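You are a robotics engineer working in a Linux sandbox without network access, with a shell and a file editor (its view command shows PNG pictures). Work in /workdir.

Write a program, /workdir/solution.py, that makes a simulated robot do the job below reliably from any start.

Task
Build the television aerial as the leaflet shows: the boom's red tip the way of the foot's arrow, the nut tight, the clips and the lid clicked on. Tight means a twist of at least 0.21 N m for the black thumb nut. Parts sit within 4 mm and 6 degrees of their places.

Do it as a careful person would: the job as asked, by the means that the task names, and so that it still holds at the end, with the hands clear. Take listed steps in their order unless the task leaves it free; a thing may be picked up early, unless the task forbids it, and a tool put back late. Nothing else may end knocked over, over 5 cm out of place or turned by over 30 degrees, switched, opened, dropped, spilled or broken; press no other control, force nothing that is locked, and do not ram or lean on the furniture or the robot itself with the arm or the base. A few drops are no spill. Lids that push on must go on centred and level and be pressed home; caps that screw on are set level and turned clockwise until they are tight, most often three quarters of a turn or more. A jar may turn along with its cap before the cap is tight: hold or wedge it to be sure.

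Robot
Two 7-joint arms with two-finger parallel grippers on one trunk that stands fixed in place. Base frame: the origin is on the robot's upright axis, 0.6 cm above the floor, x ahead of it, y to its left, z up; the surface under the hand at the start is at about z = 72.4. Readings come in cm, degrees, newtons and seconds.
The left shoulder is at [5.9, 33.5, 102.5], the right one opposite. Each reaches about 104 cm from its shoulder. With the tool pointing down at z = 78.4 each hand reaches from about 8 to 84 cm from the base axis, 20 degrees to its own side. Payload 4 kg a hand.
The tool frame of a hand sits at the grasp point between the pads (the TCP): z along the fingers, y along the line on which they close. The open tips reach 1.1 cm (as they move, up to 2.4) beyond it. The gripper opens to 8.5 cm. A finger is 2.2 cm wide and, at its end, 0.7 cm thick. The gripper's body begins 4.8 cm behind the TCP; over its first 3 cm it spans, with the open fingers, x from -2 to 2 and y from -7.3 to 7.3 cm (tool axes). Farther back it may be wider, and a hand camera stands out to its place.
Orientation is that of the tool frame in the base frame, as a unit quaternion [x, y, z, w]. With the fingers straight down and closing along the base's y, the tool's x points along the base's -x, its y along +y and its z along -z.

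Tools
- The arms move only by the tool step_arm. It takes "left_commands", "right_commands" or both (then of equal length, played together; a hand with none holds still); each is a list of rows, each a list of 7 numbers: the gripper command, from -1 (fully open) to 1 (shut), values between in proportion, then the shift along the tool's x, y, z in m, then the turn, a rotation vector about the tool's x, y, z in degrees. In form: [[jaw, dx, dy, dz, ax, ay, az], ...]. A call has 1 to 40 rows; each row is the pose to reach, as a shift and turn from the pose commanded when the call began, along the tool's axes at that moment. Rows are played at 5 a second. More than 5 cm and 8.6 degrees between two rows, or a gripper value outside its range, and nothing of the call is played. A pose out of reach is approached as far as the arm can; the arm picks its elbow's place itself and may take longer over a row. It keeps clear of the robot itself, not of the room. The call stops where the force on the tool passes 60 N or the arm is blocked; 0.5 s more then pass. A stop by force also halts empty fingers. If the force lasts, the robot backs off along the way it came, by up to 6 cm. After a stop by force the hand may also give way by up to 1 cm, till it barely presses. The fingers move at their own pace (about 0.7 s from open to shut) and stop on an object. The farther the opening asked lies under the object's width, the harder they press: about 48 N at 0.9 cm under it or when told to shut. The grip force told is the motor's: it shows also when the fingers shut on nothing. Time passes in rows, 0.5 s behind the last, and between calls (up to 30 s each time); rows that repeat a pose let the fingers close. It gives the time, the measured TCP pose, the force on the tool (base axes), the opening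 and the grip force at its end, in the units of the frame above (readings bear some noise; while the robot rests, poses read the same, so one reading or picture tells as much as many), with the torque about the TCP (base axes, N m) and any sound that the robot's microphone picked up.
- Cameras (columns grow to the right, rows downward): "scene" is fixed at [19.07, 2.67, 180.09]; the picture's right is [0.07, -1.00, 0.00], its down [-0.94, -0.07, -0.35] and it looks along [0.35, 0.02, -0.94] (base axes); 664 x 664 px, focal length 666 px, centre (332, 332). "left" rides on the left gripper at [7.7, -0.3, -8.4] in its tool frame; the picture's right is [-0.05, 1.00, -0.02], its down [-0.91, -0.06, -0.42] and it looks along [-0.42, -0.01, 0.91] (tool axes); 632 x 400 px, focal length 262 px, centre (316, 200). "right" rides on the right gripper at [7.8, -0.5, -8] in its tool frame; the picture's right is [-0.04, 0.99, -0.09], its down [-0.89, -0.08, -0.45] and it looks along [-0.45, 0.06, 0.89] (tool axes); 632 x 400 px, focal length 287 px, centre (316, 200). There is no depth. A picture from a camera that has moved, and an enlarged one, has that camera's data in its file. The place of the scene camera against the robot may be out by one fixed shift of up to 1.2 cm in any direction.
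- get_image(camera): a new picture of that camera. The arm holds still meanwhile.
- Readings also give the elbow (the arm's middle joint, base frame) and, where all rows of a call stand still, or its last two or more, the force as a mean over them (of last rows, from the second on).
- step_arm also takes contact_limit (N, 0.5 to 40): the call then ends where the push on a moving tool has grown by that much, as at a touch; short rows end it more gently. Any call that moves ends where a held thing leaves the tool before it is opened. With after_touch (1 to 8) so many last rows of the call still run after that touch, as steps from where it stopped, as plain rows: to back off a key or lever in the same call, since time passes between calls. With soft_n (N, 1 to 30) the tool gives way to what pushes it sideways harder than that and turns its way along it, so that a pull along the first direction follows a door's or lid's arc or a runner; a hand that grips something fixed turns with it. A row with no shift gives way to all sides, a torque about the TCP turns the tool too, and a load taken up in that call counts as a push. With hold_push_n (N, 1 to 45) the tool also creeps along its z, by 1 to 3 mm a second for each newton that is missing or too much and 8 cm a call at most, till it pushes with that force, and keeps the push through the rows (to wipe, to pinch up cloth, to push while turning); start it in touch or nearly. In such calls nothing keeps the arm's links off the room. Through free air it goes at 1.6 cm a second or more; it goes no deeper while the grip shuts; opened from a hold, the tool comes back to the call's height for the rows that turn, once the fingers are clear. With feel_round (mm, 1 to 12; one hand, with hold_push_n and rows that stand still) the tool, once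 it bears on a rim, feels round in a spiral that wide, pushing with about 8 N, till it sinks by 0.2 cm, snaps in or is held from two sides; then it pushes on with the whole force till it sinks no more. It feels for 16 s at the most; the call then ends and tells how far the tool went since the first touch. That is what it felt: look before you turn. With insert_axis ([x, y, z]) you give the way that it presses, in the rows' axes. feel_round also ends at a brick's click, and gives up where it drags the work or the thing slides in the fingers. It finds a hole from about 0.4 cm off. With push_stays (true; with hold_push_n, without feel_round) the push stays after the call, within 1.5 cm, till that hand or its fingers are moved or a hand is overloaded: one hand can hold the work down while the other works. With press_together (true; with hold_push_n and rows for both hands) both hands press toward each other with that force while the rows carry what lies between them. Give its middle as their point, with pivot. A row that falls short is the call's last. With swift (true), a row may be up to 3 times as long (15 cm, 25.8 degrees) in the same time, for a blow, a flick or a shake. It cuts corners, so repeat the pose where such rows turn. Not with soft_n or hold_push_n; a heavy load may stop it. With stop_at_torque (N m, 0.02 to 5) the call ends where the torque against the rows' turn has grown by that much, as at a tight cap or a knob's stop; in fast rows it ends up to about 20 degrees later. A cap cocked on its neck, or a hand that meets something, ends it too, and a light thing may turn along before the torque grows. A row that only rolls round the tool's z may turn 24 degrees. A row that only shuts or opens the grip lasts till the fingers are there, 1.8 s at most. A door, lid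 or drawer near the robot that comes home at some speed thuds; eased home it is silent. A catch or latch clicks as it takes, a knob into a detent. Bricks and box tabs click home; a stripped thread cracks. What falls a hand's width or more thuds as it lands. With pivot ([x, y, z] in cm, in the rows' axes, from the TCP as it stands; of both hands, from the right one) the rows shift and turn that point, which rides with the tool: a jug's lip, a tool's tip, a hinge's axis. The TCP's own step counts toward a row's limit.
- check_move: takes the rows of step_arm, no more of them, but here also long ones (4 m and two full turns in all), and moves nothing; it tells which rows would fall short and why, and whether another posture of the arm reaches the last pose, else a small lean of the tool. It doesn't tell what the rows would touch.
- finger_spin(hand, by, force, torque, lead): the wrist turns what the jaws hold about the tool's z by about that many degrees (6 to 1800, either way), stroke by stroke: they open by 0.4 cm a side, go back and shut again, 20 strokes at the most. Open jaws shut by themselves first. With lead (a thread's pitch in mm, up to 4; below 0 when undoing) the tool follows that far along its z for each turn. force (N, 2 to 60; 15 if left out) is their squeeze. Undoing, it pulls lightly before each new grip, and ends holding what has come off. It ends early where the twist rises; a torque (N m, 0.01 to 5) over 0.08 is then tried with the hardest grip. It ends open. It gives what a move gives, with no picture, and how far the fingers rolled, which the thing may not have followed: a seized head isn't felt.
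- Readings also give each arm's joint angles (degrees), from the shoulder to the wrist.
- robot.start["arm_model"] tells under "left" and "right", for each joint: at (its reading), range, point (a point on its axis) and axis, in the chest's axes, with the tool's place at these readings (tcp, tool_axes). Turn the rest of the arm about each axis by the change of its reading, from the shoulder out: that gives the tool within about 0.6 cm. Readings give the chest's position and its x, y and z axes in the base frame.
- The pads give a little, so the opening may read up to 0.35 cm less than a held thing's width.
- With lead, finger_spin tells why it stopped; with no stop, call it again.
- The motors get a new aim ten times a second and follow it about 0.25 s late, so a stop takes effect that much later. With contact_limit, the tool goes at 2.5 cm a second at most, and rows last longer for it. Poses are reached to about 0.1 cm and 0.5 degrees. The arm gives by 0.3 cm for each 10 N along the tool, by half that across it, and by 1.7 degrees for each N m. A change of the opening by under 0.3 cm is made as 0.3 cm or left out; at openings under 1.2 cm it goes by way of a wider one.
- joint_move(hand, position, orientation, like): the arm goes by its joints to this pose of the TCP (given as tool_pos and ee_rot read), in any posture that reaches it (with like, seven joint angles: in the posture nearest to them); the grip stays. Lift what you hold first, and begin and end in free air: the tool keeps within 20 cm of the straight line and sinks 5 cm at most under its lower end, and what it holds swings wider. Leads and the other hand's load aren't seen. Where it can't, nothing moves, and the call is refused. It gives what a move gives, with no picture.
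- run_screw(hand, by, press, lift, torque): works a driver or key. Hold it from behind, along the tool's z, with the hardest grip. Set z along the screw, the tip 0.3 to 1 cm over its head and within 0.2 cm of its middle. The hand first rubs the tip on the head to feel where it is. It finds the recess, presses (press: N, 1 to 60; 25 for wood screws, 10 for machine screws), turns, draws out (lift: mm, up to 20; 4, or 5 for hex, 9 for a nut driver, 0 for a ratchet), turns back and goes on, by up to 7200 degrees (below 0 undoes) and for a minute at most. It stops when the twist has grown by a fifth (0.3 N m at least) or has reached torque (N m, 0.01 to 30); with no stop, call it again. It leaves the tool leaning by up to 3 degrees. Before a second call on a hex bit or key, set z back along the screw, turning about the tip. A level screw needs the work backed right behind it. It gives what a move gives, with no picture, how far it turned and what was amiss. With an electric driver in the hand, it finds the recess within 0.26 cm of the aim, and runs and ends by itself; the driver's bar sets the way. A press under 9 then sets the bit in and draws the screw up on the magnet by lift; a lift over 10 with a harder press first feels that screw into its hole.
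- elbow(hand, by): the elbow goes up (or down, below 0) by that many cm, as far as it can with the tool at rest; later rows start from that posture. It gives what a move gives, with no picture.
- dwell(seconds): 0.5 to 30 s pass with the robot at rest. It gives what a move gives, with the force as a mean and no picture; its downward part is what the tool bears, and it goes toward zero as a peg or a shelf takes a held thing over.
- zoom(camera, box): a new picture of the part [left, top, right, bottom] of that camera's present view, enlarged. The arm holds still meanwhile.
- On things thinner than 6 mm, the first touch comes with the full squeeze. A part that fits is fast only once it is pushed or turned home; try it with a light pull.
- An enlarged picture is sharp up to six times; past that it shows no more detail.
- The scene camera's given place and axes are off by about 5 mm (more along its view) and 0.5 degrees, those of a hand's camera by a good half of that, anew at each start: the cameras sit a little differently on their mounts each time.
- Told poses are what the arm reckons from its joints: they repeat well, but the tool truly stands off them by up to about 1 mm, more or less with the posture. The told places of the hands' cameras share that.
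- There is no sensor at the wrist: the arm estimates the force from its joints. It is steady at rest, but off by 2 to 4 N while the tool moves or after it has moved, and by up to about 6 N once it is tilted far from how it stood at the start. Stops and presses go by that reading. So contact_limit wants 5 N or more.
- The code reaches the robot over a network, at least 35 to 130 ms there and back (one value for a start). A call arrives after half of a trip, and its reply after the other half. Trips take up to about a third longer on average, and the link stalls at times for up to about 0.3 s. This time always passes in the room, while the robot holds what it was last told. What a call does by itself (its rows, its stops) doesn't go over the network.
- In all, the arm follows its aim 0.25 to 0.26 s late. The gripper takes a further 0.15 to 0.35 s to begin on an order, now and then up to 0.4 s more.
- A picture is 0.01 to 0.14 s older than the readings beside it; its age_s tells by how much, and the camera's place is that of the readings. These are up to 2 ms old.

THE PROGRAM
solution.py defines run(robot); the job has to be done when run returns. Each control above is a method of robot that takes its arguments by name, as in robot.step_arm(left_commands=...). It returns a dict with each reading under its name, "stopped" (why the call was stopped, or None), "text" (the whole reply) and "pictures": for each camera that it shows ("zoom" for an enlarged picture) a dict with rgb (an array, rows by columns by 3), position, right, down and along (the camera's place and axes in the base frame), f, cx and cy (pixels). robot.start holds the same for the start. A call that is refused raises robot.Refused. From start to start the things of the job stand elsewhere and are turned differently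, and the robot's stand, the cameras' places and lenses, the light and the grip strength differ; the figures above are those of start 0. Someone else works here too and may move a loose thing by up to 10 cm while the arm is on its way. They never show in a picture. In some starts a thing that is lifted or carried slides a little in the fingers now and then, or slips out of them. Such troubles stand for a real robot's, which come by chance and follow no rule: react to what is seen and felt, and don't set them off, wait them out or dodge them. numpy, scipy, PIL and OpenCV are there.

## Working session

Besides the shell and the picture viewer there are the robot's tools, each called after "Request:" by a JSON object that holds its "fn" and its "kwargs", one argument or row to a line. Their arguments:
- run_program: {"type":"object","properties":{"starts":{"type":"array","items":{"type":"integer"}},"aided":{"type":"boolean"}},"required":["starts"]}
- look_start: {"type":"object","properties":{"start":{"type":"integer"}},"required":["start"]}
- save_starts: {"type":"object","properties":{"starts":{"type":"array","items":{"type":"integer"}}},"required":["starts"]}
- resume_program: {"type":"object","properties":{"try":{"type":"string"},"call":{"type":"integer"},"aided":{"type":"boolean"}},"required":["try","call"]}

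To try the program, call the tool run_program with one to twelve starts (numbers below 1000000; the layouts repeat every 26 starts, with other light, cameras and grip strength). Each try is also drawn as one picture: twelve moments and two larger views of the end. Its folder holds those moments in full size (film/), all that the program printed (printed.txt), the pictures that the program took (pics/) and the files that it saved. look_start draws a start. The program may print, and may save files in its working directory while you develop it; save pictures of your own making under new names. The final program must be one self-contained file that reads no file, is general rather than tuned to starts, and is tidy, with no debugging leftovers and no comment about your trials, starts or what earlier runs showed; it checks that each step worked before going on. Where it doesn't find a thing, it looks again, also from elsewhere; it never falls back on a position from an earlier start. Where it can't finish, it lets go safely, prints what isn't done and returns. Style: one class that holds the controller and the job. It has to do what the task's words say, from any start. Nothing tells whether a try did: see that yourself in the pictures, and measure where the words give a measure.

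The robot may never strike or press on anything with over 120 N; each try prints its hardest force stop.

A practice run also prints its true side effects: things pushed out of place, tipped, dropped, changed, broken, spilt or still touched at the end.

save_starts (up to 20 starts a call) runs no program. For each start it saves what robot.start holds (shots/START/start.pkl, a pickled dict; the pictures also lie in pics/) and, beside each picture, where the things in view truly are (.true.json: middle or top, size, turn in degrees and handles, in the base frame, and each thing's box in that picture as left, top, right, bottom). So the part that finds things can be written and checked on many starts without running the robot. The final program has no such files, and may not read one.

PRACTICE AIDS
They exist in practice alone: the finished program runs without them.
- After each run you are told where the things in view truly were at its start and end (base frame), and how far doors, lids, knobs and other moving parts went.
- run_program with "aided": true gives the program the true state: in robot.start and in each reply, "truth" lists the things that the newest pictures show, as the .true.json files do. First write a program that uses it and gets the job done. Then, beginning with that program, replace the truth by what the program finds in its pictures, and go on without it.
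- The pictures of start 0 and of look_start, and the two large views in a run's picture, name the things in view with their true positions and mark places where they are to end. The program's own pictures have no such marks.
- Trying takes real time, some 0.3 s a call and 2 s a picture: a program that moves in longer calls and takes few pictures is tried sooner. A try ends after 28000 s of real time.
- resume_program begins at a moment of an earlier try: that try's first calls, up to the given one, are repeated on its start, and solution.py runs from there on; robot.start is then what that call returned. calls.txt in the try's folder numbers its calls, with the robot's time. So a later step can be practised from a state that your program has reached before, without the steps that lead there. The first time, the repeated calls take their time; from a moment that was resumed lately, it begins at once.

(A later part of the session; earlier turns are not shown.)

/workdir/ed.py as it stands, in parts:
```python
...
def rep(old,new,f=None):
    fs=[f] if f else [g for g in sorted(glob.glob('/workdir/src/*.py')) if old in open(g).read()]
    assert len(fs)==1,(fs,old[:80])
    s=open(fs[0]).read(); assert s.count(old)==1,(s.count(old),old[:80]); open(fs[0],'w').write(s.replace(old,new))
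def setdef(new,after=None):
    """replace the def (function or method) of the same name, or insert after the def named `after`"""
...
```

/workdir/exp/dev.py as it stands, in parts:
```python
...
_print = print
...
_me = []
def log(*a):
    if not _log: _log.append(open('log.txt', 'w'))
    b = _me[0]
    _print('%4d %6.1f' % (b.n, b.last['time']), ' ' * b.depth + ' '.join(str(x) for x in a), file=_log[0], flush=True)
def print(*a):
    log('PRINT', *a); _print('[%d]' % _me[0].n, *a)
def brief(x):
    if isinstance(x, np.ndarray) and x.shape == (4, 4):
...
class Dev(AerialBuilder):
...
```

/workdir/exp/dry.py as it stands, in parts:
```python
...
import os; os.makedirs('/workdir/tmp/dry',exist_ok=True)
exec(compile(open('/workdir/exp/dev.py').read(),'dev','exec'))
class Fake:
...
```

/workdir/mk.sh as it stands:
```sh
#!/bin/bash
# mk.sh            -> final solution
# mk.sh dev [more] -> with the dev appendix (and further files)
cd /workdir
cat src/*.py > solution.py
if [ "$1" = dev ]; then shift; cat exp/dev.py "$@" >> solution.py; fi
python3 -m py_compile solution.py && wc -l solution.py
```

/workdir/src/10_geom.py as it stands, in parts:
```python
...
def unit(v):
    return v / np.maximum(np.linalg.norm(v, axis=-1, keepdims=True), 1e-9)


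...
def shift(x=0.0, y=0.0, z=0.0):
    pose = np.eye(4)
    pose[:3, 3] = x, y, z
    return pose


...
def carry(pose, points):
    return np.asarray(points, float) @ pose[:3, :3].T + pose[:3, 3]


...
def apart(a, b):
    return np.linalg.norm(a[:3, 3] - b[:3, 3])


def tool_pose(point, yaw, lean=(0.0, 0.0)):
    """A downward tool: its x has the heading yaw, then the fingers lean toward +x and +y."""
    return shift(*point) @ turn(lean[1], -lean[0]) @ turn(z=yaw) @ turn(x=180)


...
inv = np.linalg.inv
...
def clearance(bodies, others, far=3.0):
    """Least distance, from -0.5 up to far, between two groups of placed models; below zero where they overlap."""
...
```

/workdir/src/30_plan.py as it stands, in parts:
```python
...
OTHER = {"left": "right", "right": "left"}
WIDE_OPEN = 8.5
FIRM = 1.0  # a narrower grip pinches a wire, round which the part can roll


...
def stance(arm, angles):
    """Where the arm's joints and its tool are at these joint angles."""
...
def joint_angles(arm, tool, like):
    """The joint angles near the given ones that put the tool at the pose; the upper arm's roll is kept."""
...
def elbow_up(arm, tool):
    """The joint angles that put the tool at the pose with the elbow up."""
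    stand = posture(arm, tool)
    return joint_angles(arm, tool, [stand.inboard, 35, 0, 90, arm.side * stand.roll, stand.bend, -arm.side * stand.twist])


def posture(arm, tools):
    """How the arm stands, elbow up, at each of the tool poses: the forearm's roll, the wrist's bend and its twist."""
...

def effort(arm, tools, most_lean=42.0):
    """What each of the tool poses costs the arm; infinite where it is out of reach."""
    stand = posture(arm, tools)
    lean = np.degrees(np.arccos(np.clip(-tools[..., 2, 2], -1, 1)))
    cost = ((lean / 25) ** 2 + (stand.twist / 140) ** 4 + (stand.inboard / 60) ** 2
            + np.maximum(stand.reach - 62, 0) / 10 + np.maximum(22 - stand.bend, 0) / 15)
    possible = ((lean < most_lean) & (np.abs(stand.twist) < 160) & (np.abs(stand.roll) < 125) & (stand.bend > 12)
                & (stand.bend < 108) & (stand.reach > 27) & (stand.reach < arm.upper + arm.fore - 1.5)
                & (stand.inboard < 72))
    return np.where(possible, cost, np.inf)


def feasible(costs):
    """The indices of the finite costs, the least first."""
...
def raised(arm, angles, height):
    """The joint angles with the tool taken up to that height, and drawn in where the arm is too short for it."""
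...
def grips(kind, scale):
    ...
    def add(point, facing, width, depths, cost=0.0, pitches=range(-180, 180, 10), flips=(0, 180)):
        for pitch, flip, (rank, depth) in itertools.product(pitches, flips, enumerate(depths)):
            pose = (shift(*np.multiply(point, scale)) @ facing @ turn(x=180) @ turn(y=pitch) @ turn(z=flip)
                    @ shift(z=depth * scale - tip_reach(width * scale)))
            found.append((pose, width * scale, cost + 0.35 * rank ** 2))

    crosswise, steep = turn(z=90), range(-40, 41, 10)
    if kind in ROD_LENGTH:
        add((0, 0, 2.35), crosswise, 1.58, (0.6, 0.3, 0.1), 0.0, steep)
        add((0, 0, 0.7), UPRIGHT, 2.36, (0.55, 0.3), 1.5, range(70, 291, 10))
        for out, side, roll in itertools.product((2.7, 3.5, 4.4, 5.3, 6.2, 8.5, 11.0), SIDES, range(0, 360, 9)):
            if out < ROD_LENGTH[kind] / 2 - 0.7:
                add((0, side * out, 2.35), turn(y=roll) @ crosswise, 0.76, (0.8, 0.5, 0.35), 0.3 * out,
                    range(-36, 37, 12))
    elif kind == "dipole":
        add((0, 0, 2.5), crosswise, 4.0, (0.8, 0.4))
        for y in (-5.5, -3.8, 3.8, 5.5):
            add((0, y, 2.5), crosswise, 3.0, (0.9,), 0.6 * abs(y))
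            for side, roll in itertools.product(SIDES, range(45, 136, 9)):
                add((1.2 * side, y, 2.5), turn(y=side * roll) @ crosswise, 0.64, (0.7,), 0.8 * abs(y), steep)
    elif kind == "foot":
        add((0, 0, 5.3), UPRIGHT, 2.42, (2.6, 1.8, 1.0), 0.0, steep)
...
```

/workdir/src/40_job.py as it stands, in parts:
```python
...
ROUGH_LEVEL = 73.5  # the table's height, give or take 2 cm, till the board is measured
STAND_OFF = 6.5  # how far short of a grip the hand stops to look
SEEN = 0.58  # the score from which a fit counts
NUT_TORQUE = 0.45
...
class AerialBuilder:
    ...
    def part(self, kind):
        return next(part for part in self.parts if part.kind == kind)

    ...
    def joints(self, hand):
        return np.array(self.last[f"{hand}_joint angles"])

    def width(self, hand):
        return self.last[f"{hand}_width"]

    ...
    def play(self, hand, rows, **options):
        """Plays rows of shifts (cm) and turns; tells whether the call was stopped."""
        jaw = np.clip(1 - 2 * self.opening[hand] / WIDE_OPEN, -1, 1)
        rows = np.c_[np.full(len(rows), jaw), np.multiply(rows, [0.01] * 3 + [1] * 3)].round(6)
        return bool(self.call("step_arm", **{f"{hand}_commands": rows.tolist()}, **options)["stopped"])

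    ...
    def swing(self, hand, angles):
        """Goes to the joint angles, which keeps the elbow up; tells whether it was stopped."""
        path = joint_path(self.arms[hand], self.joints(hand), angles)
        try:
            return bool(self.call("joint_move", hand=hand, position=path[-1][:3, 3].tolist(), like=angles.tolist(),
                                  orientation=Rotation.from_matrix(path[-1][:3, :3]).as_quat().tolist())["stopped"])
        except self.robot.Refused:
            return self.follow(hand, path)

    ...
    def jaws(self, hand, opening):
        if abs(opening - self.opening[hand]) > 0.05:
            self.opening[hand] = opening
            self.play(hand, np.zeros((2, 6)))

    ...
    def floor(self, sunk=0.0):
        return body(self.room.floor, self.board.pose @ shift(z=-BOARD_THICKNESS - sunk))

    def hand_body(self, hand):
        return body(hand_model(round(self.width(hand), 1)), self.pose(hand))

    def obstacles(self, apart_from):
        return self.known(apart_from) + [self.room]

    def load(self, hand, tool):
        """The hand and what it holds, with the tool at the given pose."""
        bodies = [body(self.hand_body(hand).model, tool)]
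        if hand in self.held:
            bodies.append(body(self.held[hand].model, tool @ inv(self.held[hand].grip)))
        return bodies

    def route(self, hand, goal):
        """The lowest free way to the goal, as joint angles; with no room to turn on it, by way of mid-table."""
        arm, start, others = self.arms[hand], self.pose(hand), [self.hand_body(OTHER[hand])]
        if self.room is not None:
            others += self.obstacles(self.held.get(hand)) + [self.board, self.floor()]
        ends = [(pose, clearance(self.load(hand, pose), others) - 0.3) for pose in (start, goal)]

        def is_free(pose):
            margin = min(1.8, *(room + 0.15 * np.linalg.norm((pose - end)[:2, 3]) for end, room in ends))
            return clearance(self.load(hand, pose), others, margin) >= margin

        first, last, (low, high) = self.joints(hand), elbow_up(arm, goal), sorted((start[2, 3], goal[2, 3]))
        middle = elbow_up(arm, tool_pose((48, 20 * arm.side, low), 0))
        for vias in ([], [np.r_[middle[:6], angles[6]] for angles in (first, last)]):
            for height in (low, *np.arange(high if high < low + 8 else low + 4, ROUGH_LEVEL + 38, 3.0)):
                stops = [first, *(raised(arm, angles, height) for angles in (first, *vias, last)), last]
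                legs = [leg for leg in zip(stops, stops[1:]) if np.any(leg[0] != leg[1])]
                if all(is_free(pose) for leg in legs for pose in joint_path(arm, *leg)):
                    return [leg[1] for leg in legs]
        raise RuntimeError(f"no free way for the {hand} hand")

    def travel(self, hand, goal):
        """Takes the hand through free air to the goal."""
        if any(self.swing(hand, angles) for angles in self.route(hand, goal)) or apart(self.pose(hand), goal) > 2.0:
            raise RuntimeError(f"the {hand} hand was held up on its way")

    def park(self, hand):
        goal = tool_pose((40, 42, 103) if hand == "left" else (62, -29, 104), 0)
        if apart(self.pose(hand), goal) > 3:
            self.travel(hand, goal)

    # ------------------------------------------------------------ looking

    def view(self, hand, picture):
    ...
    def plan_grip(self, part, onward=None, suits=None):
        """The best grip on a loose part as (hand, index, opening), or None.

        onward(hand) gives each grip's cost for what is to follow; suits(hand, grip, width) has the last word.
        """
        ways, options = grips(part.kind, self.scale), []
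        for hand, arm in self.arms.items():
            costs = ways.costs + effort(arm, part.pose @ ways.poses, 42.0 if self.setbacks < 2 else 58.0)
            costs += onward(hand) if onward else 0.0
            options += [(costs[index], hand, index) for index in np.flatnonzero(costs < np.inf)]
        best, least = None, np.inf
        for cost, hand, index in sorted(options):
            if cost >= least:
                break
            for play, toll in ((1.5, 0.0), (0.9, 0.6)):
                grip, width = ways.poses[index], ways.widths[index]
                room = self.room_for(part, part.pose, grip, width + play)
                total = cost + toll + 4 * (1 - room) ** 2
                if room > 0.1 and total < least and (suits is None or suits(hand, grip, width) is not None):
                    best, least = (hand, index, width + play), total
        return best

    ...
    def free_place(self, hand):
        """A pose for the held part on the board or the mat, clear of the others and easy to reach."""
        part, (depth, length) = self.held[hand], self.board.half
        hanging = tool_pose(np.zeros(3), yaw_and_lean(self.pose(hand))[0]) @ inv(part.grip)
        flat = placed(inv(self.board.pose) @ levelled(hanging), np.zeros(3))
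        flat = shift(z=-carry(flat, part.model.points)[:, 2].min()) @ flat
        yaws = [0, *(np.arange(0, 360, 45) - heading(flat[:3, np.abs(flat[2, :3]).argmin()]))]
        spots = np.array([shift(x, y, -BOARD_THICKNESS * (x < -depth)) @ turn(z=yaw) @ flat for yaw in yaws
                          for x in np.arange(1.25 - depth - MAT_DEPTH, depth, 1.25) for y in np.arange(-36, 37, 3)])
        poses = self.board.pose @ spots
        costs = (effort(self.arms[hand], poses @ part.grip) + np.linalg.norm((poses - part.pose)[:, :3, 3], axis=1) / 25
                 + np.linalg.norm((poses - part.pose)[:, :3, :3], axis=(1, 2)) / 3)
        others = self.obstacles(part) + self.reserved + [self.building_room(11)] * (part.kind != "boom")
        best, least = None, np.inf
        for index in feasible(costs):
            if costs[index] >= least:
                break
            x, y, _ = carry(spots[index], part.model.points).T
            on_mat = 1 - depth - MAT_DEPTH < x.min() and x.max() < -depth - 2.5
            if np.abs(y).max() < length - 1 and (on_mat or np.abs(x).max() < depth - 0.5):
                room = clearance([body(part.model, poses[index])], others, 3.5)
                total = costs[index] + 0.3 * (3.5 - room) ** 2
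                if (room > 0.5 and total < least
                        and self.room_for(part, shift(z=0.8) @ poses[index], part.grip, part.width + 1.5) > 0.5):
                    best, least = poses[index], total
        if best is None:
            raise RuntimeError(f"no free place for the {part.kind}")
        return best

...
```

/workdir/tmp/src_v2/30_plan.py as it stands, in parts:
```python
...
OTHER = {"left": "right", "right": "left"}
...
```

```bash
cd /workdir && python3 - <<'E'
from ed import *
setdef('''
def effort(arm, tools, most_lean=42.0):
    """What each of the tool poses costs the arm; infinite where it, or its stand-off, is out of reach."""
    stand = posture(arm, tools)
    lean = np.degrees(np.arccos(np.clip(-tools[..., 2, 2], -1, 1)))
    reaches = np.array([stand.reach, np.linalg.norm(stand.out - STAND_OFF * tools[..., :3, 2], axis=-1)])
    cost = ((lean / 25) ** 2 + (stand.twist / 140) ** 4 + (stand.inboard / 60) ** 2
            + np.maximum(stand.reach - 62, 0) / 10 + np.maximum(22 - stand.bend, 0) / 15)
    possible = ((lean < most_lean) & (np.abs(stand.twist) < 160) & (np.abs(stand.roll) < 125) & (stand.bend > 12)
                & (stand.bend < 108) & (reaches.min(0) > 27) & (reaches.max(0) < arm.upper + arm.fore - 1.5)
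                & (stand.inboard < 72))
    return np.where(possible, cost, np.inf)
''')
rep('''STAND_OFF = 6.5  # how far short of a grip the hand stops to look
''','')
rep('''WIDE_OPEN = 8.5
''','''WIDE_OPEN = 8.5
STAND_OFF = 6.5  # how far short of a grip the hand stops to look
''')
setdef('''
    def route(self, hand, goal):
        """The lowest free way to the goal, as joint angles; with no room to turn on it, by way of mid-table."""
        arm, start, others = self.arms[hand], self.pose(hand), [self.hand_body(OTHER[hand])]
        if self.room is not None:
            others += self.obstacles(self.held.get(hand)) + [self.board, self.floor()]
        ends = [(pose, clearance(self.load(hand, pose), others) - 0.3) for pose in (start, goal)]

        def is_free(stops, widening):
            """Near the ends the way may be as tight as they are; away from them the margin widens."""
            for pose in joint_path(arm, *stops):
                margin = min(1.8, *(room + widening * np.linalg.norm((pose - end)[:2, 3]) for end, room in ends))
                if clearance(self.load(hand, pose), others, margin) < margin:
                    return False
            return True

        def way_out(angles):
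            """From under something that overhangs, the hand first goes back or sideways."""
            tool = stance(arm, angles).tool
            steps = [way * far for far in (0, 4, 8, 12, 16) for way in (-tool[:3, 2], *np.eye(2, 3), *-np.eye(2, 3))]
            outs = (joint_angles(arm, shift(*step) @ tool, angles) for step in steps[4:])
            return next((out for out in outs if is_free([angles, out], 0.0) and clearance(
                self.load(hand, stance(arm, out).tool), others) > 0 and is_free([out, raised(arm, out, ROUGH_LEVEL + 24)], 0.15)), angles)

        first, last, (low, high) = self.joints(hand), elbow_up(arm, goal), sorted((start[2, 3], goal[2, 3]))
        leaving, arriving, middle = way_out(first), way_out(last), elbow_up(arm, tool_pose((48, 20 * arm.side, low), 0))
        for vias in ([], [np.r_[middle[:6], angles[6]] for angles in (first, last)]):
            for height in (low, *np.arange(high if high < low + 8 else low + 4, ROUGH_LEVEL + 38, 3.0)):
                stops = [leaving, *(raised(arm, angles, height) for angles in (leaving, *vias, arriving)), arriving]
                if is_free(stops, 0.15):
                    return [b for a, b in zip([first, *stops], [*stops, last]) if np.any(a != b)]
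        raise RuntimeError(f"no free way for the {hand} hand")
''')
setdef('''
def joint_path(arm, *stops):
    """The tool's poses while all joints turn evenly from each set of angles to the next."""
    for start, end in zip(stops, stops[1:]):
        count = max(apart(stance(arm, start).tool, stance(arm, end).tool) / 1.5, np.abs(end - start).max() / 5)
        yield from (stance(arm, angles).tool for angles in np.linspace(start, end, 2 + int(count))[1:])
''')
rep("path = joint_path(self.arms[hand], self.joints(hand), angles)","path = list(joint_path(self.arms[hand], self.joints(hand), angles))")
rep("42.0 if self.setbacks < 2 else 58.0)","min(42.0 + 13 * self.setbacks, 81))")
rep('''crosswise, 1.58, (0.6, 0.3, 0.1), 0.0, steep)''','''crosswise, 1.58, (0.6, 0.3, 0.1), 0.0, range(-70, 71, 10))''')
rep('''                    range(-36, 37, 12))''','''                    range(-72, 73, 12))''')
rep('''        costs = (effort(self.arms[hand], poses @ part.grip) + np.linalg.norm((poses - part.pose)[:, :3, 3], axis=1) / 25
                 + np.linalg.norm((poses - part.pose)[:, :3, :3], axis=(1, 2)) / 3)
''','''        change = np.linalg.norm((poses - part.pose) / [3, 3, 3, 25], axis=(1, 2))
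        from_site = np.abs(carry(inv(self.site), poses[:, :3, 3])[:, 1])
        costs = (effort(self.arms[hand], poses @ part.grip, 82) + np.abs(change - 0.2 * self.setbacks)
                 + np.maximum(22 - from_site, 0) / 5 * (part.kind != "boom"))
''')
E
cd exp; export OMP_NUM_THREADS=1; F=$(cat ../tmp/o1 ../tmp/o2 | grep -v "lim 0 0 \[\]" | awk '{print $2}'); echo $F > ../tmp/hard; A=$(for k in $F; do [ $((k%2)) = 0 ] && echo $k; done); B=$(for k in $F; do [ $((k%2)) = 1 ] && echo $k; done); (timeout 570 python3 fuzz.py - $A > ../tmp/o3 2>&1 &  timeout 570 python3 fuzz.py - $B > ../tmp/o4 2>&1; wait); cat ../tmp/o3 ../tmp/o4 | sort -k4,5 | cut -c1-170
```

```text
FAIL 48 set1 balun@0 way0 at [-10.9  -5.7] yaw -125 foot0 cpu 2 lim 0 4 ['no way to grip the balun']
FAIL 70 set8 balun@0 way0 at [-10.7   4.2] yaw -93 foot0 cpu 2 lim 5 4 ['no way to grip the balun']
FAIL 18 set26 balun@0 way1 at [-14.   -2.8] yaw -11 foot0 cpu 2 lim 0 4 ['no way to grip the balun']
FAIL 22 set9 balun@0 way1 at [-11.4   5.1] yaw 165 foot0 cpu 2 lim 5 4 ['no way to grip the balun']
FAIL 49 set0 balun@0 way2 at [-14.8  -0.3] yaw 56 foot0 cpu 2 lim 0 4 ['no way to grip the balun']
FAIL 61 set3 balun@0 way2 at [-9.7  5.1] yaw -24 foot0 cpu 1 lim 5 4 ['no way to grip the balun']
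FAIL 129 set4 balun@0 way3 at [-6.7 -3.8] yaw -81 foot1 cpu 5 lim 0 4 ['no way to grip the balun']
OK   0 set11 blue@-3.4 way0 at [-5.7  3.7] yaw -164 foot1 cpu 23 lim 0 0 []
FAIL 92 set4 blue@-3.4 way1 at [-6.1 -3.1] yaw 14 foot1 cpu 90 lim 0 4 ['no way to grip the blue']
OK   121 set2 blue@-3.4 way2 at [ -9.7 -11.4] yaw -146 foot0 cpu 10 lim 0 0 []
FAIL 39 set26 blue@-7.6 way0 at [-6.4 -1. ] yaw -151 foot1 cpu 41 lim 0 4 ['no way to grip the blue', 'no free place for the blue']
FAIL 6 set4 blue@-7.6 way1 at [-4.9  0.1] yaw -5 foot1 cpu 108 lim 0 4 ['no way to grip the blue']
OK   69 set0 blue@-7.6 way1 at [-14.7  -9.2] yaw 172 foot0 cpu 2 lim 0 0 []
FAIL 87 set8 blue@-7.6 way2 at [-10.5   2.9] yaw -96 foot0 cpu 25 lim 5 4 ['no way to grip the blue']
OK   45 set26 blue@-7.6 way2 at [-11.9  -9.2] yaw -176 foot0 cpu 1 lim 0 0 []
OK   99 set26 blue@-7.6 way2 at [-21.9 -13.6] yaw -139 foot0 cpu 1 lim 0 0 []
FAIL 19 set8 lid@0 way0 at [-14.9  -1.1] yaw 112 foot0 cpu 2 lim 5 4 ['no way to grip the lid']
FAIL 26 set11 lid@0 way1 at [-13.9   1.3] yaw -67 foot0 cpu 1 lim 0 4 ['no way to grip the lid']
FAIL 73 set11 lid@0 way3 at [-19.3  -1.4] yaw 79 foot0 cpu 1 lim 0 4 ['no way to grip the lid']
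FAIL 44 set9 nut@0 way2 at [2.3 1.8] yaw -116 foot1 cpu 12 lim 5 4 ['no way to grip the nut']
FAIL 9 set3 orange@13.2 way2 at [10.5 -3.2] yaw -102 foot0 cpu 12 lim 5 4 ['no way to grip the orange']
OK   17 set9 orange@13.2 way2 at [-12.1 -11.5] yaw 77 foot0 cpu 2 lim 0 0 []
OK   28 set8 orange@13.2 way2 at [-11.  -13.6] yaw 18 foot0 cpu 4 lim 0 0 []
OK   66 set26 orange@17.6 way1 at [18.7 -1.3] yaw 166 foot0 cpu 2 lim 0 0 []
FAIL 82 set9 orange@17.6 way2 at [18.4 -0.6] yaw -17 foot0 cpu 13 lim 5 4 ['no way to grip the orange']
OK   103 set4 reflector@-18.5 way1 at [-20.9   4.9] yaw -51 foot0 cpu 3 lim 0 0 []
OK   2 set11 reflector@-18.5 way1 at [-1.3 -8.6] yaw -144 foot0 cpu 3 lim 0 0 []
OK   8 set9 reflector@-18.5 way1 at [-22.9   0.3] yaw -47 foot0 cpu 3 lim 0 0 []
OK   60 set1 reflector@-18.5 way2 at [-13.7  -3.1] yaw -49 foot0 cpu 7 lim 0 0 []
FAIL 47 set0 yellow@4.4 way0 at [2.3 2.4] yaw -12 foot1 cpu 64 lim 0 4 ['no way to grip the yellow']
FAIL 97 set1 yellow@4.4 way1 at [-12.5  -5.7] yaw 65 foot0 cpu 23 lim 0 4 ['no way to grip the yellow']
OK   56 set3 yellow@4.4 way1 at [-21.4 -12.7] yaw -164 foot0 cpu 2 lim 0 0 []
FAIL 96 set11 yellow@4.4 way2 at [-5.7 -3.5] yaw -169 foot1 cpu 49 lim 0 4 ['no way to grip the yellow']
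```

```bash
cd /workdir && python3 - <<'E'
from ed import *
rep("min(42.0 + 13 * self.setbacks, 81))","min(42.0 + 10 * self.setbacks, 62.0))")
rep('''crosswise, 1.58, (0.6, 0.3, 0.1), 0.0, range(-70, 71, 10))''','''crosswise, 1.58, (0.6, 0.3, 0.1), 0.0, range(-60, 61, 10))''')
rep('''                    range(-72, 73, 12))''','''                    range(-48, 49, 12))''')
rep("poses @ part.grip, 82)","poses @ part.grip, 75)")
E
cat > exp/drop.py <<'E'


# practice only: let go of carried parts on purpose, to exercise the recovery
DROP_KINDS = None
DROP_RATE = 1.0
_swing = Dev.swing
def _dropping(s, hand, angles):
    if not hasattr(s, 'rng'): s.rng = np.random.default_rng(int(abs(s.arms['left'].tool[0, 3]) * 1e4) + DROP_SEED)
    p = s.held.get(hand)
    if p is not None and not getattr(p, 'dropped', 0) and (DROP_KINDS is None or p.kind in DROP_KINDS):
        a, b = s.pose(hand), stance(s.arms[hand], angles).tool
        if s.rng.random() < DROP_RATE * (apart(a, b) / 130 + 0.02):
            p.dropped = 1; u = s.rng.random() * 0.9
            _swing(s, hand, s.joints(hand) + u * (angles - s.joints(hand)))
            v = (inv(s.pose(hand)) @ b)[:3, 3]; v = unit(v) * min(np.linalg.norm(v) / 5, 2.0)
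            w = s.rng.normal(size=3); w = unit(w) * s.rng.choice([0, 4, 7]) * (p.kind in ('nut', 'lid', 'balun'))
            log('DROP', brief(p)); s.opening[hand] = s.width(hand) + 0.8
            s.play(hand, np.outer(np.arange(1, 5), np.r_[v, w])); s.jaws(hand, 0.0)
    return _swing(s, hand, angles)
Dev.swing = _dropping
DROP_SEED = 1
E
python3 - <<'E'
s=open('/workdir/exp/dev.py').read()
s=s.replace("""    log('PRINT', *a); _print('[%d]' % _me[0].n, *a)
""","""    log('PRINT', *a); _print('[%d]' % _me[0].n, *[str(x).replace('setback: ', '').replace('the ', '').replace(' out of fingers', '') for x in a], end='; ')
""")
open('/workdir/exp/dev.py','w').write(s)
E
./mk.sh dev exp/drop.py; cd exp; OMP_NUM_THREADS=1 python3 dry.py 3 & OMP_NUM_THREADS=1 python3 dry.py 8; wait
```

```text
1823 solution.py
the aerial is built
3 stage 15 calls 314 t 876 cpu 15 lim 0
the aerial is built
8 stage 15 calls 365 t 1018 cpu 20 lim 0
```

Request:
{"fn": "run_program", "kwargs": {
  "starts": [53,55,57,58,59,60,61,62],
  "aided": true
}}

```text
start 53: the program ran to its end; ended at 746 s after 384 calls; force stops 0; side effects: none; picture: runs/021_start53/film.png
truly, at the start (base frame, cm): aerial foot middle [62.2, -13.0, 78.2], turned -89.0 degrees; aerial boom middle [50.3, -5.4, 75.3], turned 88.0 degrees; green balun board middle [56.5, 11.8, 75.1], turned -159.0 degrees; black thumb nut middle [75.2, -39.7, 75.2], turned -68.0 degrees; long reflector rod middle [61.1, 30.6, 75.8], turned 79.0 degrees; folded dipole loop middle [61.0, 24.0, 75.9], turned 77.0 degrees; grey dipole lid middle [60.6, 18.1, 75.0], turned 158.0 degrees; blue director rod middle [52.3, -39.8, 75.1], turned -176.0 degrees; blue director rod middle [47.1, -44.6, 75.1], turned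 -19.0 degrees; yellow director rod middle [71.2, -48.3, 74.6], turned -100.0 degrees; yellow director rod middle [60.5, -44.4, 75.1], turned -63.0 degrees; orange director rod middle [52.9, -29.4, 75.8], turned 84.0 degrees; orange director rod middle [70.8, -28.9, 75.1], turned 87.0 degrees; green work board middle [61.8, -5.5, 74.0], turned -92.0 degrees; aerial leaflet middle [88.3, -7.0, 86.3], turned -92.0 degrees
truly, at the end (base frame, cm): aerial foot middle [34.6, 3.1, 77.4], turned 89.0 degrees; aerial boom middle [34.6, 3.4, 79.7], turned 89.0 degrees; green balun board middle [34.4, -8.9, 82.0], turned 89.0 degrees; black thumb nut middle [34.6, 3.1, 81.0], turned 30.0 degrees; long reflector rod middle [34.2, -14.3, 80.7], turned 89.0 degrees; folded dipole loop middle [34.3, -8.9, 80.8], turned 89.0 degrees; grey dipole lid middle [56.6, 10.3, 75.0], turned 143.0 degrees; blue director rod middle [52.3, -39.8, 75.1], turned -176.0 degrees; blue director rod middle [47.1, -44.6, 75.1], turned -19.0 degrees; yellow director rod middle [71.2, -48.3, 74.6], turned -100.0 degrees; yellow director rod middle [60.5, -44.4, 75.1], turned -63.0 degrees; orange director rod middle [52.9, -29.4, 75.8], turned 84.0 degrees; orange director rod middle [70.8, -28.9, 75.1], turned 88.0 degrees; red valve middle [60.4, 42.6, 77.7], turned -112.0 degrees; black metal valve middle [60.6, 48.6, 77.5], turned -52.0 degrees; gold valve middle [60.8, 54.5, 77.7], turned -82.0 degrees
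[112] boom slipped; [262] reflector slipped; [362] lid slipped; [383] no way to grip lid; [383] no way to grip lid; [383] no way to grip lid; [383] no way to grip lid; [383] no way to grip lid; [383] no way to grip lid; [383] not done: lid, blue, blue, yellow, yellow, orange, orange; end: stage 9 calls 384 t 746.3 cpu 51 MB 348

start 55: the program ran to its end; ended at 1532 s after 810 calls; force stops 0; side effects: none; picture: runs/021_start55/film.png
truly, at the start (base frame, cm): aerial foot middle [66.3, 17.9, 77.4], turned 136.0 degrees; aerial boom middle [50.7, 9.7, 74.5], turned 94.0 degrees; green balun board middle [56.3, 52.3, 74.0], turned -104.0 degrees; black thumb nut middle [57.8, -7.2, 74.4], turned -148.0 degrees; long reflector rod middle [59.7, 46.9, 74.3], turned -74.0 degrees; folded dipole loop middle [59.6, 41.7, 75.2], turned 94.0 degrees; grey dipole lid middle [64.1, 36.2, 74.2], turned -160.0 degrees; blue director rod middle [55.4, -18.6, 75.0], turned -120.0 degrees; blue director rod middle [69.4, -31.9, 73.7], turned -103.0 degrees; yellow director rod middle [68.7, -12.4, 75.0], turned 82.0 degrees; yellow director rod middle [51.1, -31.6, 74.1], turned -86.0 degrees; orange director rod middle [58.2, -14.9, 75.0], turned 86.0 degrees; orange director rod middle [72.1, -19.1, 75.0], turned 50.0 degrees; green work board middle [61.9, 10.9, 73.2], turned -86.0 degrees; red valve middle [55.0, 58.5, 77.0], turned -106.0 degrees; tall glass valve middle [61.2, 58.9, 78.7], turned -116.0 degrees
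truly, at the end (base frame, cm): aerial foot middle [34.3, 1.9, 76.7], turned 94.0 degrees; aerial boom middle [34.2, 2.1, 79.0], turned 94.0 degrees; black thumb nut middle [34.3, 1.9, 80.3], turned 91.0 degrees; long reflector rod middle [35.5, -15.7, 80.0], turned 95.0 degrees; folded dipole loop middle [35.1, -10.3, 80.1], turned 94.0 degrees; grey dipole lid middle [35.1, -10.3, 81.9], turned 93.0 degrees; blue director rod middle [34.8, -5.4, 80.0], turned -85.0 degrees; blue director rod middle [34.5, -1.4, 80.0], turned -85.0 degrees; yellow director rod middle [33.9, 6.0, 80.0], turned 94.0 degrees; yellow director rod middle [33.6, 10.2, 80.0], turned -86.0 degrees; orange director rod middle [33.3, 14.4, 80.0], turned -85.0 degrees; orange director rod middle [33.0, 18.6, 80.0], turned 95.0 degrees; red valve middle [55.0, 58.5, 77.0], turned -106.0 degrees; black metal valve middle [50.1, 63.8, 76.2], turned 1.0 degrees; tall glass valve middle [61.2, 58.9, 78.7], turned -116.0 degrees; gold valve middle [54.1, 70.5, 77.0], turned -76.0 degrees
[249] reflector slipped; [332] balun slipped; [383] lid slipped; [448] lid doesn't go into its seat; [450] lid slipped; [636] yellow slipped; [699] orange slipped; [751] orange slipped; [808] aerial is built; end: stage 15 calls 810 t 1532.1 cpu 83 MB 400

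start 57: the program ran to its end; ended at 1283 s after 689 calls; force stops 0; side effects: none; picture: runs/021_start57/film.png
truly, at the start (base frame, cm): aerial foot middle [70.3, 8.3, 77.1], turned 98.0 degrees; aerial boom middle [52.8, 5.3, 73.9], turned 88.0 degrees; green balun board middle [71.2, 46.9, 73.7], turned 109.0 degrees; black thumb nut middle [56.7, -8.5, 73.9], turned -71.0 degrees; long reflector rod middle [64.2, 43.2, 74.5], turned 75.0 degrees; folded dipole loop middle [71.1, 31.9, 74.6], turned -113.0 degrees; grey dipole lid middle [60.2, 21.6, 73.6], turned 135.0 degrees; blue director rod middle [54.3, -29.8, 73.8], turned 5.0 degrees; blue director rod middle [61.6, -20.4, 73.8], turned 83.0 degrees; yellow director rod middle [70.3, -20.0, 74.5], turned -13.0 degrees; yellow director rod middle [37.9, -11.8, 73.0], turned 179.0 degrees; orange director rod middle [57.0, -18.0, 74.5], turned 83.0 degrees; orange director rod middle [75.2, -36.1, 73.4], turned -137.0 degrees; green work board middle [63.5, 6.7, 72.5], turned -92.0 degrees; aerial leaflet middle [89.0, 4.2, 84.4], turned -91.0 degrees
truly, at the end (base frame, cm): aerial foot middle [36.5, 3.0, 76.3], turned 88.0 degrees; aerial boom middle [36.4, 3.3, 78.8], turned 88.0 degrees; black thumb nut middle [36.5, 3.0, 80.3], turned 75.0 degrees; long reflector rod middle [35.8, -16.1, 79.9], turned 88.0 degrees; folded dipole loop middle [36.0, -10.2, 80.1], turned -92.0 degrees; grey dipole lid middle [36.0, -10.2, 82.0], turned 88.0 degrees; blue director rod middle [36.2, -4.8, 79.9], turned -91.0 degrees; blue director rod middle [36.3, -0.5, 79.9], turned -91.0 degrees; yellow director rod middle [36.7, 12.1, 79.9], turned -91.0 degrees; yellow director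 rod middle [36.6, 7.6, 79.9], turned -91.0 degrees; orange director rod middle [36.8, 16.7, 79.9], turned 89.0 degrees; orange director rod middle [37.0, 21.2, 79.9], turned -91.0 degrees; red valve middle [56.0, 52.6, 75.7], turned -166.0 degrees; black metal valve middle [62.0, 60.8, 76.1], turned -52.0 degrees; tall glass valve middle [72.9, 55.0, 77.4], turned -156.0 degrees
[131] boom slipped; [289] balun slipped; [390] blue slipped; [547] yellow isn't where it was; [687] aerial is built; end: stage 15 calls 689 t 1283.2 cpu 73 MB 414

start 58: the program ran to its end; ended at 1334 s after 777 calls; force stops 0; side effects: none; picture: runs/021_start58/film.png
truly, at the start (base frame, cm): aerial foot middle [70.0, 14.4, 78.8], turned 76.0 degrees; aerial boom middle [59.5, 5.5, 75.6], turned 89.0 degrees; green balun board middle [62.6, 28.7, 75.4], turned 65.0 degrees; black thumb nut middle [66.5, -34.2, 74.8], turned -151.0 degrees; long reflector rod middle [70.2, 48.1, 74.7], turned -100.0 degrees; folded dipole loop middle [70.9, 35.9, 76.3], turned 100.0 degrees; grey dipole lid middle [73.2, 29.9, 75.3], turned 92.0 degrees; blue director rod middle [57.4, -27.4, 76.2], turned -84.0 degrees; blue director rod middle [78.9, -20.4, 75.4], turned 52.0 degrees; yellow director rod middle [79.3, -30.9, 75.4], turned -44.0 degrees; yellow director rod middle [60.3, -21.8, 76.2], turned -70.0 degrees; orange director rod middle [62.0, -17.3, 76.2], turned 105.0 degrees; orange director rod middle [63.9, -7.1, 75.4], turned 3.0 degrees; green work board middle [69.4, 5.7, 74.2], turned -93.0 degrees
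truly, at the end (base frame, cm): aerial foot middle [41.4, 3.0, 78.0], turned 88.0 degrees; aerial boom middle [41.5, 3.2, 80.5], turned 87.0 degrees; black thumb nut middle [41.4, 3.0, 82.0], turned 34.0 degrees; long reflector rod middle [40.4, -16.2, 81.6], turned 87.0 degrees; folded dipole loop middle [40.8, -10.3, 81.7], turned 87.0 degrees; grey dipole lid middle [40.8, -10.3, 83.7], turned 87.0 degrees; blue director rod middle [41.0, -4.9, 81.6], turned -92.0 degrees; blue director rod middle [41.3, -0.6, 81.6], turned -93.0 degrees; yellow director rod middle [41.9, 12.0, 81.6], turned 86.0 degrees; yellow director rod middle [41.7, 7.4, 81.6], turned -93.0 degrees; orange director rod middle [42.4, 21.0, 81.6], turned 87.0 degrees; orange director rod middle [42.2, 16.5, 81.6], turned -94.0 degrees; red valve middle [68.4, 53.9, 77.9], turned -113.0 degrees; black metal valve middle [68.6, 59.8, 77.7], turned -53.0 degrees; tall glass valve middle [74.5, 53.6, 79.6], turned -123.0 degrees; gold valve middle [68.9, 65.7, 77.9], turned -83.0 degrees
[111] boom slipped; [190] nut slipped; [334] balun slipped; [476] blue slipped; [543] yellow isn't where it was; [605] yellow slipped; [775] aerial is built; end: stage 15 calls 777 t 1334.1 cpu 80 MB 394

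start 59: the program ran to its end; ended at 1675 s after 914 calls; force stops 0; side effects: none; picture: runs/021_start59/film.png
truly, at the start (base frame, cm): aerial foot middle [66.3, 4.6, 78.7], turned 147.0 degrees; aerial boom middle [52.3, 3.2, 75.4], turned 95.0 degrees; green balun board middle [55.1, 23.7, 75.2], turned -169.0 degrees; black thumb nut middle [63.1, -25.9, 75.4], turned 104.0 degrees; long reflector rod middle [63.7, 43.6, 76.0], turned -90.0 degrees; folded dipole loop middle [61.0, 37.0, 76.1], turned 102.0 degrees; grey dipole lid middle [62.6, 29.7, 75.1], turned -170.0 degrees; blue director rod middle [41.7, -23.3, 74.5], turned 169.0 degrees; blue director rod middle [70.9, -29.3, 76.0], turned 105.0 degrees; yellow director rod middle [72.7, -18.2, 76.0], turned 132.0 degrees; yellow director rod middle [61.0, -37.5, 75.2], turned -85.0 degrees; orange director rod middle [51.4, -36.1, 75.2], turned -175.0 degrees; orange director rod middle [73.6, -24.2, 76.0], turned 96.0 degrees; green work board middle [63.2, 4.5, 74.0], turned -85.0 degrees; aerial leaflet middle [90.3, 6.9, 86.2], turned -85.0 degrees
truly, at the end (base frame, cm): aerial foot middle [36.4, 2.8, 77.9], turned 95.0 degrees; aerial boom middle [36.4, 3.1, 80.4], turned 95.0 degrees; black thumb nut middle [36.4, 2.8, 81.9], turned -106.0 degrees; long reflector rod middle [38.2, -16.5, 81.5], turned -85.0 degrees; folded dipole loop middle [37.7, -10.5, 81.7], turned -85.0 degrees; grey dipole lid middle [37.7, -10.5, 83.7], turned -85.0 degrees; blue director rod middle [36.8, -0.7, 81.5], turned -85.0 degrees; blue director rod middle [37.2, -5.1, 81.5], turned -85.0 degrees; yellow director rod middle [36.0, 7.4, 81.5], turned 95.0 degrees;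 yellow director rod middle [35.6, 12.0, 81.5], turned -84.0 degrees; orange director rod middle [35.1, 16.6, 81.5], turned -84.0 degrees; orange director rod middle [34.7, 21.1, 81.5], turned 96.0 degrees; red valve middle [51.1, 52.9, 77.3], turned -99.0 degrees; tall glass valve middle [61.9, 52.5, 79.6], turned -115.0 degrees
[157] boom slipped; [163] boom isn't in its seat; [258] dipole slipped; [335] reflector isn't where it was; [357] no way to grip reflector; [501] blue slipped; [524] no way to grip blue; [536] blue slipped; [606] blue isn't where it was; [717] yellow slipped; [796] orange has shifted in fingers; [802] orange slipped; [912] aerial is built; end: stage 15 calls 914 t 1674.6 cpu 176 MB 336

start 60: the program ran to its end; ended at 1657 s after 985 calls; force stops 0; side effects: none; picture: runs/021_start60/film.png
truly, at the start (base frame, cm): aerial foot middle [64.2, 26.3, 78.1], turned 22.0 degrees; aerial boom middle [53.5, 15.7, 75.0], turned 95.0 degrees; green balun board middle [59.1, 52.7, 74.8], turned -11.0 degrees; black thumb nut middle [59.9, -5.4, 75.0], turned 165.0 degrees; long reflector rod middle [59.6, 49.6, 75.6], turned 92.0 degrees; folded dipole loop middle [61.9, 45.7, 75.7], turned 95.0 degrees; grey dipole lid middle [67.3, 39.4, 74.7], turned 7.0 degrees; blue director rod middle [52.1, -15.1, 74.8], turned -175.0 degrees; blue director rod middle [63.6, -27.3, 74.3], turned -121.0 degrees; yellow director rod middle [74.8, -10.9, 74.9], turned 112.0 degrees; yellow director rod middle [57.8, -27.6, 74.3], turned -49.0 degrees; orange director rod middle [60.9, -12.6, 75.6], turned 41.0 degrees; orange director rod middle [84.7, -26.5, 74.1], turned 135.0 degrees; red valve middle [56.9, 61.9, 77.4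], turned -105.0 degrees; tall glass valve middle [63.0, 62.5, 79.0], turned -115.0 degrees; green work board middle [64.5, 14.3, 73.7], turned -85.0 degrees
truly, at the end (base frame, cm): aerial foot middle [38.7, 3.1, 77.3], turned 95.0 degrees; aerial boom middle [38.6, 3.4, 79.6], turned 95.0 degrees; black thumb nut middle [38.7, 3.1, 81.0], turned -117.0 degrees; long reflector rod middle [40.2, -15.0, 80.7], turned -85.0 degrees; folded dipole loop middle [39.7, -9.4, 80.8], turned 95.0 degrees; grey dipole lid middle [39.7, -9.4, 82.7], turned 95.0 degrees; blue director rod middle [39.3, -4.4, 80.7], turned 94.0 degrees; blue director rod middle [38.9, -0.3, 80.7], turned -85.0 degrees; yellow director rod middle [38.3, 7.4, 80.7], turned -85.0 degrees; yellow director rod middle [37.9, 11.7, 80.7], turned -85.0 degrees; orange director rod middle [37.5, 16.0, 80.7], turned 96.0 degrees; orange director rod middle [37.1, 20.3, 80.7], turned -85.0 degrees; red valve middle [56.9, 61.9, 77.4], turned -105.0 degrees; tall glass valve middle [63.0, 62.5, 79.0], turned -115.0 degrees; black metal valve middle [56.4, 67.8, 77.2], turned -45.0 degrees; gold valve middle [55.9, 73.6, 77.4], turned -75.0 degrees
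[113] blue slipped; [226] nut slipped; [281] dipole isn't where it was; [311] dipole slipped; [375] reflector isn't where it was; [405] reflector slipped; [485] fingers met something over balun; [490] balun isn't where it was; [530] lid isn't where it was; [636] blue isn't where it was; [756] yellow isn't where it was; [830] orange slipped; [917] orange slipped; [983] aerial is built; end: stage 15 calls 985 t 1657.3 cpu 91 MB 341

start 61: the program ran to its end; ended at 1536 s after 854 calls; force stops 0; side effects: none; picture: runs/021_start61/film.png
truly, at the start (base frame, cm): aerial foot middle [75.5, -8.8, 78.0], turned 89.0 degrees; aerial boom middle [59.5, 2.1, 74.6], turned 84.0 degrees; green balun board middle [68.1, 6.7, 74.4], turned 129.0 degrees; black thumb nut middle [63.7, -34.9, 74.6], turned 173.0 degrees; long reflector rod middle [72.9, 40.4, 75.2], turned 125.0 degrees; folded dipole loop middle [78.6, 25.7, 75.4], turned -113.0 degrees; grey dipole lid middle [70.7, 15.6, 74.3], turned -106.0 degrees; blue director rod middle [59.8, -29.2, 75.2], turned -95.0 degrees; blue director rod middle [71.9, -34.5, 74.5], turned -19.0 degrees; yellow director rod middle [75.0, -24.6, 75.2], turned 84.0 degrees; yellow director rod middle [48.3, -15.7, 73.7], turned -174.0 degrees; orange director rod middle [61.2, -23.2, 75.2], turned 80.0 degrees; orange director rod middle [62.4, -37.9, 74.5], turned -109.0 degrees
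truly, at the end (base frame, cm): aerial foot middle [43.9, 3.4, 77.2], turned 85.0 degrees; aerial boom middle [44.0, 3.7, 79.8], turned 85.0 degrees; black thumb nut middle [43.9, 3.4, 81.4], turned 49.0 degrees; long reflector rod middle [42.2, -16.6, 81.0], turned 85.0 degrees; folded dipole loop middle [42.8, -10.4, 81.1], turned -95.0 degrees; grey dipole lid middle [42.8, -10.4, 83.2], turned -95.0 degrees; blue director rod middle [43.2, -4.8, 81.0], turned -95.0 degrees; blue director rod middle [43.6, -0.3, 81.0], turned -94.0 degrees; yellow director rod middle [44.4, 8.1, 81.0], turned 85.0 degrees; yellow director rod middle [44.8, 12.8, 81.0], turned 85.0 degrees; orange director rod middle [45.2, 17.6, 81.0], turned 85.0 degrees; orange director rod middle [45.6, 22.3, 81.0], turned -95.0 degrees; black metal valve middle [68.0, 53.1, 76.2], turned 0.0 degrees; red valve middle [72.1, 49.3, 77.0], turned -116.0 degrees; green work board middle [70.5, 1.3, 73.2], turned -96.0 degrees
[190] nut slipped; [195] nut isn't where it was; [270] dipole slipped; [357] reflector slipped; [500] blue can't be seated as it is held; [517] blue slipped; [614] yellow slipped; [731] orange slipped; [852] aerial is built; end: stage 15 calls 854 t 1536.2 cpu 106 MB 338

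start 62: the program ran to its end; ended at 1434 s after 746 calls; force stops 0; side effects: none; picture: runs/021_start62/film.png
truly, at the start (base frame, cm): aerial foot middle [69.9, 8.7, 78.4], turned -40.0 degrees; aerial boom middle [52.8, 6.1, 75.2], turned 93.0 degrees; green balun board middle [58.2, 29.7, 75.1], turned -2.0 degrees; black thumb nut middle [59.4, 21.7, 75.2], turned -161.0 degrees; long reflector rod middle [63.6, 45.9, 75.1], turned 75.0 degrees; folded dipole loop middle [62.6, 39.3, 76.0], turned -91.0 degrees; grey dipole lid middle [69.0, 31.5, 75.0], turned -145.0 degrees; blue director rod middle [57.2, -16.6, 75.8], turned 94.0 degrees; blue director rod middle [78.7, -29.5, 75.1], turned -110.0 degrees; yellow director rod middle [74.9, -15.9, 75.1], turned -159.0 degrees; yellow director rod middle [42.5, -15.2, 74.3], turned -111.0 degrees; orange director rod middle [56.1, -21.7, 75.8], turned 88.0 degrees; orange director rod middle [62.5, -34.0, 75.0], turned -88.0 degrees; green work board middle [63.5, 6.8, 73.9], turned -87.0 degrees; red valve middle [58.2, 54.8, 77.6], turned -107.0 degrees; tall glass valve middle [64.2, 55.0, 79.2], turned -117.0 degrees
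truly, at the end (base frame, cm): aerial foot middle [37.0, 2.7, 77.7], turned 93.0 degrees; aerial boom middle [37.1, 3.1, 80.2], turned 93.0 degrees; black thumb nut middle [37.0, 2.7, 81.7], turned 33.0 degrees; long reflector rod middle [38.2, -16.3, 81.3], turned 94.0 degrees; folded dipole loop middle [37.8, -10.4, 81.4], turned 93.0 degrees; grey dipole lid middle [37.8, -10.4, 83.4], turned -87.0 degrees; blue director rod middle [37.5, -5.1, 81.3], turned 93.0 degrees; blue director rod middle [37.3, -0.7, 81.3], turned -87.0 degrees; yellow director rod middle [36.5, 11.9, 81.3], turned -87.0 degrees; yellow director rod middle [36.8, 7.3, 81.3], turned 93.0 degrees; orange director rod middle [36.3, 16.4, 81.3], turned 94.0 degrees; orange director rod middle [36.0, 21.0, 81.3], turned 95.0 degrees; red valve middle [58.2, 54.8, 77.6], turned -107.0 degrees; tall glass valve middle [64.2, 55.0, 79.2], turned -117.0 degrees
[113] yellow slipped; [240] dipole slipped; [477] blue can't be seated as it is held; [660] orange slipped; [744] aerial is built; end: stage 15 calls 746 t 1433.9 cpu 89 MB 342
```

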